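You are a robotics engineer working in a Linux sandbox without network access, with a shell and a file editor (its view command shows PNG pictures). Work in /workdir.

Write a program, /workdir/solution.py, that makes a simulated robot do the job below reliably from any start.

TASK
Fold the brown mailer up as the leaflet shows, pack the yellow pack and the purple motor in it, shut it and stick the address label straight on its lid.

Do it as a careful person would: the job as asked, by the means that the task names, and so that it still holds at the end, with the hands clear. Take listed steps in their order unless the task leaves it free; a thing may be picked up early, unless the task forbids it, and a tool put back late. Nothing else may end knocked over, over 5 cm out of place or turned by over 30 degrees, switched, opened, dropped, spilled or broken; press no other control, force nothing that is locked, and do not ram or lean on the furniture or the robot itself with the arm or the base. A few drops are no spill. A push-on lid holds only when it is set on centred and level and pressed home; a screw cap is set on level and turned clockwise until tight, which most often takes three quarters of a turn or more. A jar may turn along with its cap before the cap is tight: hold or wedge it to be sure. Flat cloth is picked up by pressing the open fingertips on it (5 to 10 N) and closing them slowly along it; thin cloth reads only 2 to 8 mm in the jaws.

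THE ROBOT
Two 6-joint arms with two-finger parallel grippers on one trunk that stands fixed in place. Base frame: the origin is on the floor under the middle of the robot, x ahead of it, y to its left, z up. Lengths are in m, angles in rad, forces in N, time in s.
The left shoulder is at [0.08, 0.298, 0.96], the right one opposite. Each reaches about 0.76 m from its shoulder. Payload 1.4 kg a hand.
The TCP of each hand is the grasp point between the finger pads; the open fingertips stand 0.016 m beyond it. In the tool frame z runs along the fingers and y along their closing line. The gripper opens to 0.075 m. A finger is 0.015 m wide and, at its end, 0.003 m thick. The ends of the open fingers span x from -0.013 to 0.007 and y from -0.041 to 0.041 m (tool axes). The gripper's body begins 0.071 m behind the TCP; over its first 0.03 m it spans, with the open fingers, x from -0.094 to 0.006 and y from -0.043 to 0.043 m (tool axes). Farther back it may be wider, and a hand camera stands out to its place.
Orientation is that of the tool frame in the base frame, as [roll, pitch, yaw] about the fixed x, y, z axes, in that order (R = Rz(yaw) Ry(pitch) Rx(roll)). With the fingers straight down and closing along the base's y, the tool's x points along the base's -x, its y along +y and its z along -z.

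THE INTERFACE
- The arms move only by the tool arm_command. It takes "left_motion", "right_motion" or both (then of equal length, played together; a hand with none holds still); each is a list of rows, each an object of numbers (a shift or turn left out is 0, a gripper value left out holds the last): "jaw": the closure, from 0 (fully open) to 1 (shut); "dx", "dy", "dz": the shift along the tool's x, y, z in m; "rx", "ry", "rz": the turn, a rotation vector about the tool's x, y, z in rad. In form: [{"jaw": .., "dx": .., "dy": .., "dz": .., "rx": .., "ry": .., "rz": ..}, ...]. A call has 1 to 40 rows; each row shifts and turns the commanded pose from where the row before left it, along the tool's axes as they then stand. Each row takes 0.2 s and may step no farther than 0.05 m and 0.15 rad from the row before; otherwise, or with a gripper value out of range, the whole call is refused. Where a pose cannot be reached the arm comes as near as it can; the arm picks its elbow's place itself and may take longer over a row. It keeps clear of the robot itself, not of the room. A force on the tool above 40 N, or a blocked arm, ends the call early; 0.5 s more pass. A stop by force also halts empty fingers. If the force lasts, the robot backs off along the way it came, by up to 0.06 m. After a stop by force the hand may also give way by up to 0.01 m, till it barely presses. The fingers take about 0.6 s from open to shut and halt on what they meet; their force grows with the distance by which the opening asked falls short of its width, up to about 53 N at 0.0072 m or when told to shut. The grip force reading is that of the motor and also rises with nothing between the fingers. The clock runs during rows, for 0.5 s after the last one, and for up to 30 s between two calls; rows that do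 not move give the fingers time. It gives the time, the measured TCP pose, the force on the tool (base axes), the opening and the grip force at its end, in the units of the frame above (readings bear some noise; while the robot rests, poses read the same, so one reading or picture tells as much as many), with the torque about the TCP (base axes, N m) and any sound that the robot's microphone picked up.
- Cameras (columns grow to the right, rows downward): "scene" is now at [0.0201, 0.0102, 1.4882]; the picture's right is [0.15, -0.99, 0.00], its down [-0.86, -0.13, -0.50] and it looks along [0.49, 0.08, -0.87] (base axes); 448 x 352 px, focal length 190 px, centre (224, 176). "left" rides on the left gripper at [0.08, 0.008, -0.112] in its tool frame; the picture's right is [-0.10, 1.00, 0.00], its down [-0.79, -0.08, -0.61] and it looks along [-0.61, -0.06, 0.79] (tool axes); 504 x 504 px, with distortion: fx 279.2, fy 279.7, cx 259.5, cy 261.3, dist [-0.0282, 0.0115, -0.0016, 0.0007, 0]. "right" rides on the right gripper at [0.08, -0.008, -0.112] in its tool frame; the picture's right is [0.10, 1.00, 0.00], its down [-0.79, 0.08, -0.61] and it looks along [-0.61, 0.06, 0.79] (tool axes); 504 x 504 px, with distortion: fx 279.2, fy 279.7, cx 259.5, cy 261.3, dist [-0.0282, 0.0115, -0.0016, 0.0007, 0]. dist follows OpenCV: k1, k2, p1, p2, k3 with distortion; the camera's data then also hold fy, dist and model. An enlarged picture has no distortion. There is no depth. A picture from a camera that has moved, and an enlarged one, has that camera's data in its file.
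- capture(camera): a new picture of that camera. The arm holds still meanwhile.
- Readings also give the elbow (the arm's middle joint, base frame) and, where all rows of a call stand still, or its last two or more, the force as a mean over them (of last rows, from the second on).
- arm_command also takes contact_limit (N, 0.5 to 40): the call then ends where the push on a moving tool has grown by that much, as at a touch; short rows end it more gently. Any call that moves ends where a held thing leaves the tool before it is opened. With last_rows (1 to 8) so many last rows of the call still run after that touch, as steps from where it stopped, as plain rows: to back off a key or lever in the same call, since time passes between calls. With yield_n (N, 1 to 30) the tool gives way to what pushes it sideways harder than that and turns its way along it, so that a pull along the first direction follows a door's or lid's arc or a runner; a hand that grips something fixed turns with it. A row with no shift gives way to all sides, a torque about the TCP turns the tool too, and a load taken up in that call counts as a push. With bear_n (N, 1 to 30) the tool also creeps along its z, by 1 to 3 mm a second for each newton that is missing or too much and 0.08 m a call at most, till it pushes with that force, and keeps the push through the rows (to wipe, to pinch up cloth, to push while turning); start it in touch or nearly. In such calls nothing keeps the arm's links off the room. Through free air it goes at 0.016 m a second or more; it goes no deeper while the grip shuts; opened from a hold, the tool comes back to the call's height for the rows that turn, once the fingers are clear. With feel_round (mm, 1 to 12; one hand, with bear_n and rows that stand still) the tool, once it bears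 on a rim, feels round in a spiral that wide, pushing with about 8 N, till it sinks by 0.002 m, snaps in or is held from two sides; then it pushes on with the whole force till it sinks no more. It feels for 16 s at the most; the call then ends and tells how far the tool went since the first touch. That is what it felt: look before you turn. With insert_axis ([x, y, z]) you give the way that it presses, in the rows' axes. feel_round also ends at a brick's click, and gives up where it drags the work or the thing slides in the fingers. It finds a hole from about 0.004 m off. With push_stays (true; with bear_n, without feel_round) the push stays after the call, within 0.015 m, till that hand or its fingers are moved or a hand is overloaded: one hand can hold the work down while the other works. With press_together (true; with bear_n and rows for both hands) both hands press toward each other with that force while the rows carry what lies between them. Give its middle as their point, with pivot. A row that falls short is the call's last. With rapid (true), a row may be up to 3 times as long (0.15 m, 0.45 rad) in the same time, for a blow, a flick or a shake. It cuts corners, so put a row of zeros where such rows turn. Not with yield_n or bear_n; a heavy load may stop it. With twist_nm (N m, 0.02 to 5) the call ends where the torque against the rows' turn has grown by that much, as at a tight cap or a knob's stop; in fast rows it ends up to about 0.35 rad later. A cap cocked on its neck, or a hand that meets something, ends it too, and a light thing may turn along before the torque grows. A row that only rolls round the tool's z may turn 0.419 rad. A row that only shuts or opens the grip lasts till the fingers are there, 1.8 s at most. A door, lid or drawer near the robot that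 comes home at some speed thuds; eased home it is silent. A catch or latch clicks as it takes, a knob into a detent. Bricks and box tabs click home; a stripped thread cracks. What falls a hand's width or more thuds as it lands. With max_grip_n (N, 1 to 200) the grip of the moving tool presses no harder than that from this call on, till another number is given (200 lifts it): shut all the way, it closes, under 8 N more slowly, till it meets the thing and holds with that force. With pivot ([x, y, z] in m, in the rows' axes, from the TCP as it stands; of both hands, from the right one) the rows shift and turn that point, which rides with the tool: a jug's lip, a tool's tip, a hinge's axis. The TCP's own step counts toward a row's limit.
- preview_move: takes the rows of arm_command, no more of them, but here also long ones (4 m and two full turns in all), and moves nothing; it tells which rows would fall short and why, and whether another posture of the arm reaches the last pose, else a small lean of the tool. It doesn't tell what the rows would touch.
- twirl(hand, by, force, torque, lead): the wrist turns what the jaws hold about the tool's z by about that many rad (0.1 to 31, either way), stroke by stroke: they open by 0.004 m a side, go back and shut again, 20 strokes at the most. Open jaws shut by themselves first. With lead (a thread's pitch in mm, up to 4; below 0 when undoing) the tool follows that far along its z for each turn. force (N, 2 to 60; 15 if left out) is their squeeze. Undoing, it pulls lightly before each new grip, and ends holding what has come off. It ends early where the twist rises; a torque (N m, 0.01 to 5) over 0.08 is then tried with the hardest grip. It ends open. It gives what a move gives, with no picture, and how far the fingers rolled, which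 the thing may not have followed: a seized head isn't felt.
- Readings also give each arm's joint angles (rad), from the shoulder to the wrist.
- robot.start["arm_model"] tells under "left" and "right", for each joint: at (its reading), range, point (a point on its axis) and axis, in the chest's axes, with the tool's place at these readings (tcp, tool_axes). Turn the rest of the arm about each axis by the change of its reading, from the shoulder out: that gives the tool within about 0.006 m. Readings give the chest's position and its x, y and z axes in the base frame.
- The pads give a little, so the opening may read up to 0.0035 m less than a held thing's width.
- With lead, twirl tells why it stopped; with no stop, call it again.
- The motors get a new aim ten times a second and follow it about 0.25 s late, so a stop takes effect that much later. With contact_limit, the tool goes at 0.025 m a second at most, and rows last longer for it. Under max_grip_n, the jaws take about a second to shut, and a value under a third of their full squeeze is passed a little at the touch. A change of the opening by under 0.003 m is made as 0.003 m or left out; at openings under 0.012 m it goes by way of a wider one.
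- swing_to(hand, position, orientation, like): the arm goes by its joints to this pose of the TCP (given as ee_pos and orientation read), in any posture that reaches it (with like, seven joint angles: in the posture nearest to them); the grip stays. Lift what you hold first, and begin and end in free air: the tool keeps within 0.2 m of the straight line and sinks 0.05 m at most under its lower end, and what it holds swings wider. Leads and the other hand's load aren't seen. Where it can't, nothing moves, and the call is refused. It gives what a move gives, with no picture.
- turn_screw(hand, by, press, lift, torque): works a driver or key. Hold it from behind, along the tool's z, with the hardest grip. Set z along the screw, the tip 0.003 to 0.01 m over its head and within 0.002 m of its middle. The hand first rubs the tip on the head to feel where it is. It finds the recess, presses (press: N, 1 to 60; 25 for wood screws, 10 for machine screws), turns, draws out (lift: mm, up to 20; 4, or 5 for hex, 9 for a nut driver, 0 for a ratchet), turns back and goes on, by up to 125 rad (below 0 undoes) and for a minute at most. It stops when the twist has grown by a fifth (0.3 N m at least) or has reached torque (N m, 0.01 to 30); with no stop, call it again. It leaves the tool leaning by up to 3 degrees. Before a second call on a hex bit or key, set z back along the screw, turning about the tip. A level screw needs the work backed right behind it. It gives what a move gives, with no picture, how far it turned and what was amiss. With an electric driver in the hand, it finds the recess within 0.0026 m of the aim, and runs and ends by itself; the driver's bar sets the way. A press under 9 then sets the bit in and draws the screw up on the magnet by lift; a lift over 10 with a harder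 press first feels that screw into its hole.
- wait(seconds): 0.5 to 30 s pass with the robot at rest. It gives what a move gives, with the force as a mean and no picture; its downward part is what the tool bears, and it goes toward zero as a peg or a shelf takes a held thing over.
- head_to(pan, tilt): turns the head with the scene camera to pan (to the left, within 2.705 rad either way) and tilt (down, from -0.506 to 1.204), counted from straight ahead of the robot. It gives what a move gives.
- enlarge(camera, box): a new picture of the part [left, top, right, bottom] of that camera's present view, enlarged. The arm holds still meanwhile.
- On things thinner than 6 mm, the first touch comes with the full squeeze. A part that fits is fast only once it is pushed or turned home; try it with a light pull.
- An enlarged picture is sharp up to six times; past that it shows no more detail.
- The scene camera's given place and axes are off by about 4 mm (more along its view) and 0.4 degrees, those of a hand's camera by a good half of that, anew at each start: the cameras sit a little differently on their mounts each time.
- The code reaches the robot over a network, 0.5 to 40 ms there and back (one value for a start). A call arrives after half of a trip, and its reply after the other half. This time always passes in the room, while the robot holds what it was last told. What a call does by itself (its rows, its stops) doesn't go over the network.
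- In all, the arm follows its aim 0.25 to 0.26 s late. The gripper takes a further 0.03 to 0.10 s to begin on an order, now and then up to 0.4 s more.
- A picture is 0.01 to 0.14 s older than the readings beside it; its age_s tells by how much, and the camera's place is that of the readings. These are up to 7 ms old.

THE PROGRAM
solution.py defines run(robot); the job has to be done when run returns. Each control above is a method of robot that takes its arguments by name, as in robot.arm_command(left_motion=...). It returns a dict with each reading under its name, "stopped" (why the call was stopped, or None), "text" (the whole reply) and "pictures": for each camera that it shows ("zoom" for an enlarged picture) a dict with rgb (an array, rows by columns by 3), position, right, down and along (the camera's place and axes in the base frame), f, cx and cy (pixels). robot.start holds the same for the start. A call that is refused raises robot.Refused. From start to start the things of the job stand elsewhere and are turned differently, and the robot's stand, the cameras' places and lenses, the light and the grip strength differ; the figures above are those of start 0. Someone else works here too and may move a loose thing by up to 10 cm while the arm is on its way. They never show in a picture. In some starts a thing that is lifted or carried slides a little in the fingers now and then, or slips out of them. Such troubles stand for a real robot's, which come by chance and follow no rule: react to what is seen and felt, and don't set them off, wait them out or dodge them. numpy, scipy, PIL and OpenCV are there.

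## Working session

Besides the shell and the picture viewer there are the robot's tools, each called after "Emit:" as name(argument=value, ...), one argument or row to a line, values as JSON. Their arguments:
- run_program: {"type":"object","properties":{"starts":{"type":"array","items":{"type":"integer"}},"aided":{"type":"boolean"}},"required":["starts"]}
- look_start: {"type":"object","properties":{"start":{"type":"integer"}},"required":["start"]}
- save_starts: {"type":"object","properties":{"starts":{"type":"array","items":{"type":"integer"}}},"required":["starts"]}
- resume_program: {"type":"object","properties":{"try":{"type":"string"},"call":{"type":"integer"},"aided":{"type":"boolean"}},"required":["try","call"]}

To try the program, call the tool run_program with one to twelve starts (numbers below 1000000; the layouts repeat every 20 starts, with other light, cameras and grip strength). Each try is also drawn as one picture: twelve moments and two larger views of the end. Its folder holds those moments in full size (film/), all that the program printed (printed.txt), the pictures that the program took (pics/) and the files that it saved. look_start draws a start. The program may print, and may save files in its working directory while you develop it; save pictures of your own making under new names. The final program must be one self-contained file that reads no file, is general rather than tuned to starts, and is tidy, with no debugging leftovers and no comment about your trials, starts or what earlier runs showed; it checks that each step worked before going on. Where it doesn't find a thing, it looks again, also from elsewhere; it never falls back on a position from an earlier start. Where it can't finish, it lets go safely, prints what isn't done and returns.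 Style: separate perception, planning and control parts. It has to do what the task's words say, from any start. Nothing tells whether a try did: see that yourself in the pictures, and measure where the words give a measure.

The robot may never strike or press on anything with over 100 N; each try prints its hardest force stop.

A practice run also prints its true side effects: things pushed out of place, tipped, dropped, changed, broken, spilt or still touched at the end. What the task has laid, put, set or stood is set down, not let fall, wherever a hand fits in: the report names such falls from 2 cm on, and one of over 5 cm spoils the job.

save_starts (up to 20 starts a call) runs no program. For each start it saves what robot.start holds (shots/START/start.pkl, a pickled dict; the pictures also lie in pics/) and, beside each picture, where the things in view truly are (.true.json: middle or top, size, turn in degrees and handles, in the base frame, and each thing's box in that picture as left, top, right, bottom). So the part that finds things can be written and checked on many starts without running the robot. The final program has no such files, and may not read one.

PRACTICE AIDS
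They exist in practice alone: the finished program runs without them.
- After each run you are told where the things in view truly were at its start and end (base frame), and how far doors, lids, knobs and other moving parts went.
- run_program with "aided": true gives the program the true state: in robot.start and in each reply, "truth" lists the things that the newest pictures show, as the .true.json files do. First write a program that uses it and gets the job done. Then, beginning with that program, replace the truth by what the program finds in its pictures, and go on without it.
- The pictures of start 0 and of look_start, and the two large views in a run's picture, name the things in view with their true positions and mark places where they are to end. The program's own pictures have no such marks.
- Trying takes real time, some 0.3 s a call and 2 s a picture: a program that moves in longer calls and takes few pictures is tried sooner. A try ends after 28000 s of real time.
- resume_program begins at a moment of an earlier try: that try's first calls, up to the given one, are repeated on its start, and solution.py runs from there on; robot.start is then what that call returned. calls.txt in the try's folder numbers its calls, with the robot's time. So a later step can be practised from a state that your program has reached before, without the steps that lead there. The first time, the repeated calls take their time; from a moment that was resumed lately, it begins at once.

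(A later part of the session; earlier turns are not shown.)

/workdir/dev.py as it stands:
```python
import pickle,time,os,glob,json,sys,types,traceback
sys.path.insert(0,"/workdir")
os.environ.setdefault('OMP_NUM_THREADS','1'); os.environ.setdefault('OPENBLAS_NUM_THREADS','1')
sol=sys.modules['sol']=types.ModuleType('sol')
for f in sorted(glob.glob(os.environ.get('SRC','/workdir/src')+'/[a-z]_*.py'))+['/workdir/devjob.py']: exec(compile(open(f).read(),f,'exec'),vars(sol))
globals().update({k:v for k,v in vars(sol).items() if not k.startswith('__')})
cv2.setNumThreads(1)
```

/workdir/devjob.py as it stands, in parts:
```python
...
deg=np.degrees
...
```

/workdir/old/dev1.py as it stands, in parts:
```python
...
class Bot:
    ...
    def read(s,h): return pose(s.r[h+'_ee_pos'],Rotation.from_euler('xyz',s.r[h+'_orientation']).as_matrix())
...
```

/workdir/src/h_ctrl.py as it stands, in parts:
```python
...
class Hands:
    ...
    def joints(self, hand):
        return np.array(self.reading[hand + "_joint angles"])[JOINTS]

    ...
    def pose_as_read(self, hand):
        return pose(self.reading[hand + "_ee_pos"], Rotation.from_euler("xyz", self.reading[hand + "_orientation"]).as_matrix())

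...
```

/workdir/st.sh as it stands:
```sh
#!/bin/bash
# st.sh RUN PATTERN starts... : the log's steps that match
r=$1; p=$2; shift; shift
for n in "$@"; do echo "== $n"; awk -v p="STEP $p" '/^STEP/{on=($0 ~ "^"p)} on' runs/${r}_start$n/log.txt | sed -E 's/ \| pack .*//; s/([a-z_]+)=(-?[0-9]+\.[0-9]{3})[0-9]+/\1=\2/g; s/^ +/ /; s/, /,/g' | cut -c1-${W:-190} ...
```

```bash
cd /workdir && W=230 ./st.sh 076 'roll_side R' 4 | sed -E 's/front=[0-9]+ back=[0-9]+ //; s/feL.*innerL=[0-9]+//' | tail -13; sed -n 294,305p runs/076_start4/calls.txt | tr '\n' ';'; cat > t9.py <<'EOF'
import os; os.environ['DRY']='1'
exec(open('/workdir/dev.py').read())
for f in sorted(glob.glob('runs/076_start4/mark_*'))[-6:]:
    j=pickle.load(open(f,'rb')); h=j.hands
    print(f[-16:],[((h.pose_as_read(a)-h.commanded[a])[:3,3]*1e3).round() for a in HANDS],deg(h.joints('left')).round(),h.unsure)
EOF
python3 t9.py
```

```text
 8 c286 r o12 e[-2,2,0] F[0,0,-1] l o2 e[-3,2,-1] F[1,0,13] | 500 193 -82.0  outerR=22 topR=8 innerR=8
 18 c287 r o36 e[1,9,6] F[-3,-2,2] l o3 e[-2,9,-1] F[0,1,14] | 504 209 -79.0  feR=90 beR=90 outerR=90 topR=99 innerR=49
 19 c288 r o28 e[-1,10,4] F[0,1,2] l o3 e[-2,9,-1] F[0,1,14] | 504 209 -79.0  feR=90 beR=90 outerR=90 topR=99 innerR=60
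 20 c289 r o23 e[-1,13,9] F[-3,-3,5] l o3 e[-2,9,-1] F[0,1,9] | 504 209 -79.0  feR=89 beR=89 outerR=89 topR=98 innerR=63
 21 c290 r o21 e[-2,18,7] F[-5,-6,4] l o3 e[-2,9,-1] F[0,2,10] | 504 209 -79.0  feR=90 beR=90 outerR=90 topR=87 innerR=78
 22 c291 r o20 e[-2,17,7] F[-3,-3,6] l o3 e[-2,9,-1] F[0,2,9] | 504 209 -79.0  feR=90 beR=90 outerR=90 topR=85 innerR=80
 TEXT 292 arm_command ['heard: click','stopped in row 6 (right hand): the held thing left the tool; the commanded pose is now the measured one']
 stroke c293 r o18 e[-3,-13,0] F[1,8,5] l o3 e[1,-3,2] F[0,-4,-2] | 504 186 -82.0  feR=89 beR=89 outerR=90 topR=84 innerR=97
 eased c294 r o18 e[-3,-11,-3] F[0,4,4] l o3 e[2,-3,2] F[-1,-3,-2] | 504 187 -82.0  feR=90 beR=90 outerR=90 topR=84 innerR=97
 23 c295 r o30 e[1,-5,0] F[2,2,0] l o3 e[2,4,1] F[1,0,1] | 504 197 -81.0  feR=89 beR=89 outerR=90 topR=84 innerR=96
 24 c296 r o30 e[-3,-4,-7] F[3,5,0] l o3 e[2,4,1] F[0,0,0] | 504 197 -81.0  feR=89 outerR=90 topR=84 innerR=96
 28 c297 r o30 e[-3,-4,-8] F[2,2,0] l o30 e[17,0,19] F[-2,-1,-1] | 531 197 -78.0  feR=89 outerR=90 topR=84 innerR=96
 look p300 521 189 -77.5  feR=86 beR=80 outerR=89 topR=91 innerR=91 wingR=6 
294 745.0 s arm_command;295 746.0 s arm_command;296 747.5 s arm_command;297 750.4 s arm_command;298 754.8 s arm_command;299 755.5 s swing_to;300 755.6 s enlarge;301 758.3 s enlarge;302 768.1 s arm_command;303 768.1 s enlarge;304 769.3 s arm_command;305 770.5 s arm_command;k_264_663.40.pkl [array([ 0., -1., -4.]), array([ 0., -0.,  2.])] [-48.  20.  87.  70.  91. -48.] set()
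k_278_706.40.pkl [array([ 1., -0.,  1.]), array([-0.,  1., -1.])] [-48.  19.  86.  71.  91. -48.] set()
k_301_755.50.pkl [array([-2., -0.,  3.]), array([1., 0., 1.])] [-51.  17.  88.  69.  85. -49.] set()
k_313_779.30.pkl [array([ 1.,  0., -0.]), array([-1.,  0., -0.])] [-50.  18.  87.  69.  86. -48.] set()
k_325_804.60.pkl [array([-1., -2.,  1.]), array([-0.,  0.,  0.])] [-50.  17.  88.  69.  86. -48.] set()
k_337_829.10.pkl [array([-2., -1., -1.]), array([-0., -0.,  0.])] [-51.  17.  88.  69.  86. -48.] set()
```

```bash
cd /workdir && ls && wc -l src/*.py
```

```text
allplan.py
cal3.pkl
cal9.pkl
dev.py
devjob.py
dry.py
e1.py
ed.py
errors72.pkl
exp.py
kin.py
last.sh
lg.sh
mont.py
o3.py
o4.py
o5.py
o6.py
o7.py
old
ov.sh
pics
runs
shots
sol_dev.py
sol_main.py
solution.py
src
src_v1
src_v2
st.sh
start0
t2.py
t3.py
t4.py
t5.py
t6.py
t7.py
t8.py
t9.py
tl.py
top.py
tv.py
v
vis0.py
vt.py
why.py
zm.py
   148 src/a_geom.py
   123 src/b_arm.py
    63 src/c_box.py
   356 src/d_see.py
   216 src/e_clear.py
   238 src/f_plan.py
    85 src/g_moves.py
   237 src/h_ctrl.py
   690 src/i_steps.py
   277 src/j_job.py
  2433 total
```

```bash
cd /workdir && cat src/j_job.py
```

```text
# ======================================================================================
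# The job as a whole
# ======================================================================================
BENCH_HEIGHT = 0.75        # only a first guess: the size of the blank in the picture gives the true one
WITHIN_REACH = block((0.17, -0.55, BENCH_HEIGHT), (0.85, 0.62, BENCH_HEIGHT))
HEAD_TURNS = ((0.0, 1.05), (0.35, 0.95), (-0.3, 0.95))
MOST_ATTEMPTS = 5


class Job(Steps):
    """Looks, does the first step that is not yet done, and looks again."""

    def __init__(self, robot):
        self.arms = {hand: Arm(robot.start, hand) for hand in HANDS}
        self.hands = Hands(robot, self.arms)
        self.eyes = Eyes(self.hands)
        self.scene = Scene(pose([0.4, 0, BENCH_HEIGHT]), {}, {}, BENCH_HEIGHT)
        self.attempt, self.attempts, self.relocations, self.hints = 0, Counter(), Counter(), {}
        self.done, self.script, self.label = set(), None, None

    # ---- getting ready ---------------------------------------------------------------
    def aside(self, hand):
        return Way(pose([0.26, 0.56 if hand == "left" else -0.48, BENCH_HEIGHT + 0.21], DOWN), 0.02)

    def clear_view(self):
        away = {hand: self.aside(hand) for hand in HANDS if np.linalg.norm((self.hands.pose(hand) - self.aside(hand).T)[:3, 3]) > 0.05}
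        if away:
            self.hands.travel(away, self.scene)
        for hand in HANDS:
            self.hands.make_sure(hand)

    def prepare(self):
        """Finds everything and calibrates the hands on the blank, which has to lie still meanwhile."""
        calibrated = set()
        for pan, tilt in HEAD_TURNS:
            try:
                self.clear_view()
                if not calibrated:
                    self.survey()
                for hand in 2 * HANDS:
                    if hand not in calibrated and self.calibrate(hand) & self.lay_still():
                        calibrated.add(hand)
                if len(calibrated) == 2:
                    return
            except Trouble as trouble:
                self.noticed(trouble)
                self.eyes.turn_head(pan, tilt)
        raise Trouble("the flat mailer was not found")

    def lay_still(self):
        """Whether the flat blank still lies where it was found."""
        before = self.scene
        self.look()
        box = self.scene.laid_flat().box
        still = np.abs(apply(box, EDGE_POINT) - apply(before.box, EDGE_POINT)).max() < 0.003
        self.scene = self.scene.but(before.box if still else box, **before.angles)
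        return still

    def survey(self):
        """Finds the board and the flat blank, which also shows how the head's camera is tilted."""
        self.eyes.board = None
        self.eyes.board = find_board(self.eyes.zoom(WITHIN_REACH, 0), BENCH_HEIGHT)
        if self.eyes.board is None:
            raise Trouble("the board is not in sight")
        overview = self.eyes.zoom(self.eyes.board, 0.03)
        box = mailer_at(centred(overview, varied(state_of(self.scene), ["yaw"], np.arange(0, 360, 6)), BENCH_HEIGHT)[None], BENCH_HEIGHT)[0][0]
        view = self.eyes.zoom(apply(box, EDGE_POINT), 0.04)
        box = box @ twist(fit_blank(view, lambda x: box @ twist(x), np.array([0.015, 0.015, 0.01, 0.015, 0.015, 0.06]), 24))
        floor = box[2, 3]
        level = pose(box[:3, 3], rot(Z * yaw_of(box)))
        self.eyes.mount = self.eyes.mount @ inv(view.T) @ level @ inv(box) @ view.T
        overview.T = level @ inv(box) @ overview.T
        self.eyes.board = find_board(overview, floor)
        self.scene = Scene(level, {}, {}, floor, self.eyes.board)
        for name in SIZES:
            self.find(name, overview)

    def calibrate(self, hand):
        """Shows the blank to a hand's camera from several postures, to learn where that hand truly is."""
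        arm, taken, sights = self.arms[hand], [], []

        def sighted(q, view, camera, reach):
            tool = arm.true_pose(q) @ arm.mount
            view.T = tool @ camera
            with suppress(Trouble):
                x = fit_blank(view, lambda x: tool @ inv(twist(x)) @ inv(tool) @ self.scene.box, np.repeat([0.02, 0.07], 3), reach)
                return [(q, tool @ twist(x))]
            return []

        for q in viewpoints(arm, self.scene, self.hands.limb(other_than(hand)), *self.eyes.from_hand(hand)):
            with suppress(NoRoom):
                self.hands.travel({hand: Way(arm.true_pose(q))}, self.scene)
                self.hands.wait(0.5)
                taken.append((arm.solve(self.hands.pose_as_read(hand)), *self.eyes.from_hand(hand)))
                sights += sighted(*taken[-1], 16 if len(sights) > 1 else 48)
                if sights:
                    arm.calibrate(*zip(*sights))
        sights = [sight for shot in taken for sight in sighted(*shot, 16)]
        return len(sights) >= 5 and arm.calibrate(*zip(*sights)) < 0.003

    # ---- looking ---------------------------------------------------------------------
    def doubts(self, worked):
        """How far each part of the mailer's state may well differ from what is expected after work on these folds."""
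        doubt = {**dict.fromkeys(FOLDS, 4.0), "x": 0.01, "y": 0.01, "yaw": 5, "lid": 0.5, "tuck": 1.0}
        doubt["tip"] = 0.3 if "back" in self.done else 15
        if "L" in self.done and "R" in self.done:
            doubt.update({name: 0.3 for name in FOLDS if "ear" in name}, front=1, back=1, lid=2, tuck=4)
        return {**doubt, **dict.fromkeys(worked, 20.0)}

    def view_mailer(self):
        P = np.vstack(list(self.scene.points.values()))
        return self.eyes.zoom(np.vstack([P, P.mean(0) + 0.15 * (X + Y), P.mean(0) - 0.15 * (X + Y)]), 0.05)

    def look(self, worked=(), or_else=()):
        """Brings the scene up to date, starting from what is expected or else from these scenes."""
        self.clear_view()
        for _ in range(2):
            before, view = self.scene, self.view_mailer()
            seen = max((follow_mailer(view, scene, self.doubts(worked)) for scene in (before, *or_else)), key=lambda found: found[1])[0]
            self.scene = before.with_mailer_moved(seen.box @ inv(before.box)).but(**seen.angles)
            if np.linalg.norm((seen.box - before.box)[:2, 3]) < 0.04:
                break
        outside = [name for name in SIZES if not (self.scene.holds(name) and (self.scene.angles["lid"] > 30 or self.find(name, view)))]
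        overview = self.eyes.zoom(self.scene.board, 0.03)
        for name in outside:
            self.find(name, overview)
        if self.scene.angles["lid"] > 60:
            lid = apply(self.scene.panel("lid"), PANEL_CORNERS["lid"])
            self.label = find_label(view, lid[:, 2].mean() + CARD / 2, lid, False)

    def find(self, name, view):
        if name == "feeder":
            T = None if "label" in self.done else find_label(view, self.scene.floor - CARD / 2 - FEEDER_BODY[:, 2].min(), self.scene.board)
            T = T if T is None else T @ inv(LABEL_ON_FEEDER)
        else:
            T = find_item(view, name, self.scene)
        if T is not None:
            self.scene = self.scene.placed(name, T)
        return T is not None

    def find_closely(self, name):
        """Looks at a thing from near by; where it does not show, from other places too."""
        for turn in (None, *HEAD_TURNS):
            if name in self.scene.blocks and self.find(name, self.eyes.zoom(self.scene.blocks[name][0][None, :3, 3], 0.09)):
                return
            if turn:
                self.eyes.turn_head(*turn)
            self.find(name, self.eyes.zoom(self.scene.board, 0.1))
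        raise Trouble(f"the {name} is not in sight")

    def check_unmoved(self):
        """With the hands near: the board must not show where the mailer should be."""
        view = self.view_mailer()
        inside = (cv2.erode(np.uint8(mailer_mask(view, self.scene)), np.ones((11, 11))) > 0) & ~view.hidden
        self.bare = (view.green & inside).sum() / (inside.sum() + 1000)
        if self.bare > 0.04:
            raise Postponed("the mailer has been moved")

    def confirm(self, hand, name, T):
        """Just before the grip: the hand's camera must show the thing where it is expected."""
        view, size = self.eyes.from_hand(hand)[0], SIZES[name]
        corners = {"pack": block(-size / 2, size / 2), "motor": MOTOR_PLUG, "feeder": apply(LABEL_ON_FEEDER, LABEL)}[name]
        inside = (paint(view.card.shape, [view.pixels(apply(T, corners))]) > 0) & ~view.hidden
        self.bare = 1 - (closed(view.yellow if name == "pack" else view.white, 15) & inside).sum() / (inside.sum() + 1)
        if self.bare > 0.5:
            raise Postponed(f"the {name} has been moved")

    # ---- what comes next -------------------------------------------------------------
    def rolled(self, tag):
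        return sum(self.scene.angles[part + tag] for part in SIDE_PARTS) > 235 and self.scene.angles["outer" + tag] > 80

    def packed(self, name):
        """Whether an item lies in the mailer, so near its place that the other one and the lid's wings fit in."""
        if not self.scene.holds(name):
            return False
        low, high = ITEMS[name]["span"] + 0.003 * max(self.attempts["pack", (name,)] - 1, 0) * np.array([-1, 1])
        return self.scene.angles["wingL"] > 45 or low < apply(inv(self.scene.box), self.scene.blocks[name][0][:3, 3])[0] < high

    def next_fold(self):
        """The next step on the walls, its arguments and the folds that it works on; None when they stand."""
        angles, open_sides = self.scene.angles, [tag for tag in "LR" if not self.rolled(tag)]
        self.done -= {*open_sides, *["seated" + tag for tag in open_sides]}
        if len(open_sides) == 2:
            if angles["back"] > 86 - 4 * self.attempts["crease_back", ()]:
                self.done.add("back")
            if angles["front"] < 33 or angles["back"] < 27:
                return self.begin, (), ("front", "back")
            if angles["front"] < (50 if "back" in self.done and self.attempts["crease_front", ()] else 70):
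                return self.crease_front, (), ("front",)
            if "back" not in self.done:
                return self.crease_back, (), ("back", "back_earL", "back_earR")
        for wall in ("back", "front"):
            for tag in open_sides:
                if angles[wall + "_ear" + tag] < 74:
                    if wall == "back" and len(open_sides) == 2 and angles["back"] > 78 + 3 * self.attempts["set_back_wall", (68,)]:
                        return self.set_back_wall, (68,), ("back",)
                    return self.fold_ear, (wall, tag), (wall + "_ear" + tag, "back", "front")
        for tag in "LR":
            parts = [part + tag for part in SIDE_PARTS]
            if len(open_sides) == 2 and abs(angles["back"] - 87.5) > 3 + self.attempts["set_back_wall", (87,)]:
                return self.set_back_wall, (87,), ("back",)
            if tag in open_sides:
                return self.roll_side, (tag,), parts
            if "seated" + tag not in self.done:
                return self.seat_side, (tag,), ()

    def next_step(self):
        angles = self.scene.angles
        if angles["lid"] < 84:
            if self.next_fold():
                return self.next_fold()
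            for name in ITEMS:
                if not self.packed(name):
                    return self.pack, (name,), ()
            for tag in "LR":
                if angles["wing" + tag] < 88:
                    return self.fold_wing, (tag,), ("wing" + tag,)
            if angles["tuck"] < 40:
                return self.fold_tuck, (), ("tuck",)
            return self.shut_lid, (), ("lid", "tuck")
        if self.label is None:
            return self.stick_label, (), ()
        if "smoothed" not in self.done:
            return self.smooth_label, (), ()

    def begin(self):
        """Raises the front wall; if it lies out of reach, the blank is turned first."""
        try:
            self.raise_front()
        except NoRoom:
            self.turn_blank()
            raise Postponed

    def work(self):
        while self.next_step():
            step, arguments, worked = self.next_step()
            key = step.__name__, arguments
            self.attempt, self.script, undone = int(self.attempts[key]), None, [self.scene]
            self.starting(key)
            if self.attempt >= MOST_ATTEMPTS:
                raise Trouble("the step " + key[0].replace("_", " ") + " fails again and again")
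            try:
                step(*arguments)
                self.attempts[key], undone = self.attempts[key] + 1, []
            except Trouble as trouble:
                self.noticed(trouble)
                self.attempts[key] += 0.25 if isinstance(trouble, Postponed) else 1
                self.let_go()
            try:
                self.look(worked, undone if self.script else ())
            except Trouble as trouble:
                self.noticed(trouble)
                self.let_go()
                self.look(FOLDS)

    def let_go(self):
        """Eases off, opens the jaws and draws the hands back, the one that holds the mailer last."""
        for hand in sorted(HANDS, key=lambda hand: self.script is None or hand != self.script.hand):
            here = Way(self.hands.pose(hand), min(self.hands.opening(hand) + 0.025, FULL_OPENING))
            near = self.scene.room(self.hands.limb(hand), tips_may_touch=False)[0] < 0.012 or here.T[2, 3] < self.scene.floor + 0.04
            for w in (here, here.backed(0.04).moved(0.005 * Z), here.backed(0.08).moved(0.02 * Z))[:3 if near else 1]:
                with suppress(Trouble):
                    self.hands.go(hand, w, step=0.012)
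            with suppress(Trouble):
                self.hands.go(hand, self.hands.way[hand], max_grip_n=200)


def run(robot):
    job = Job(robot)
    try:
        job.prepare()
        job.work()
    except Trouble as trouble:
        job.let_go()
        print("Not done:", trouble)
```

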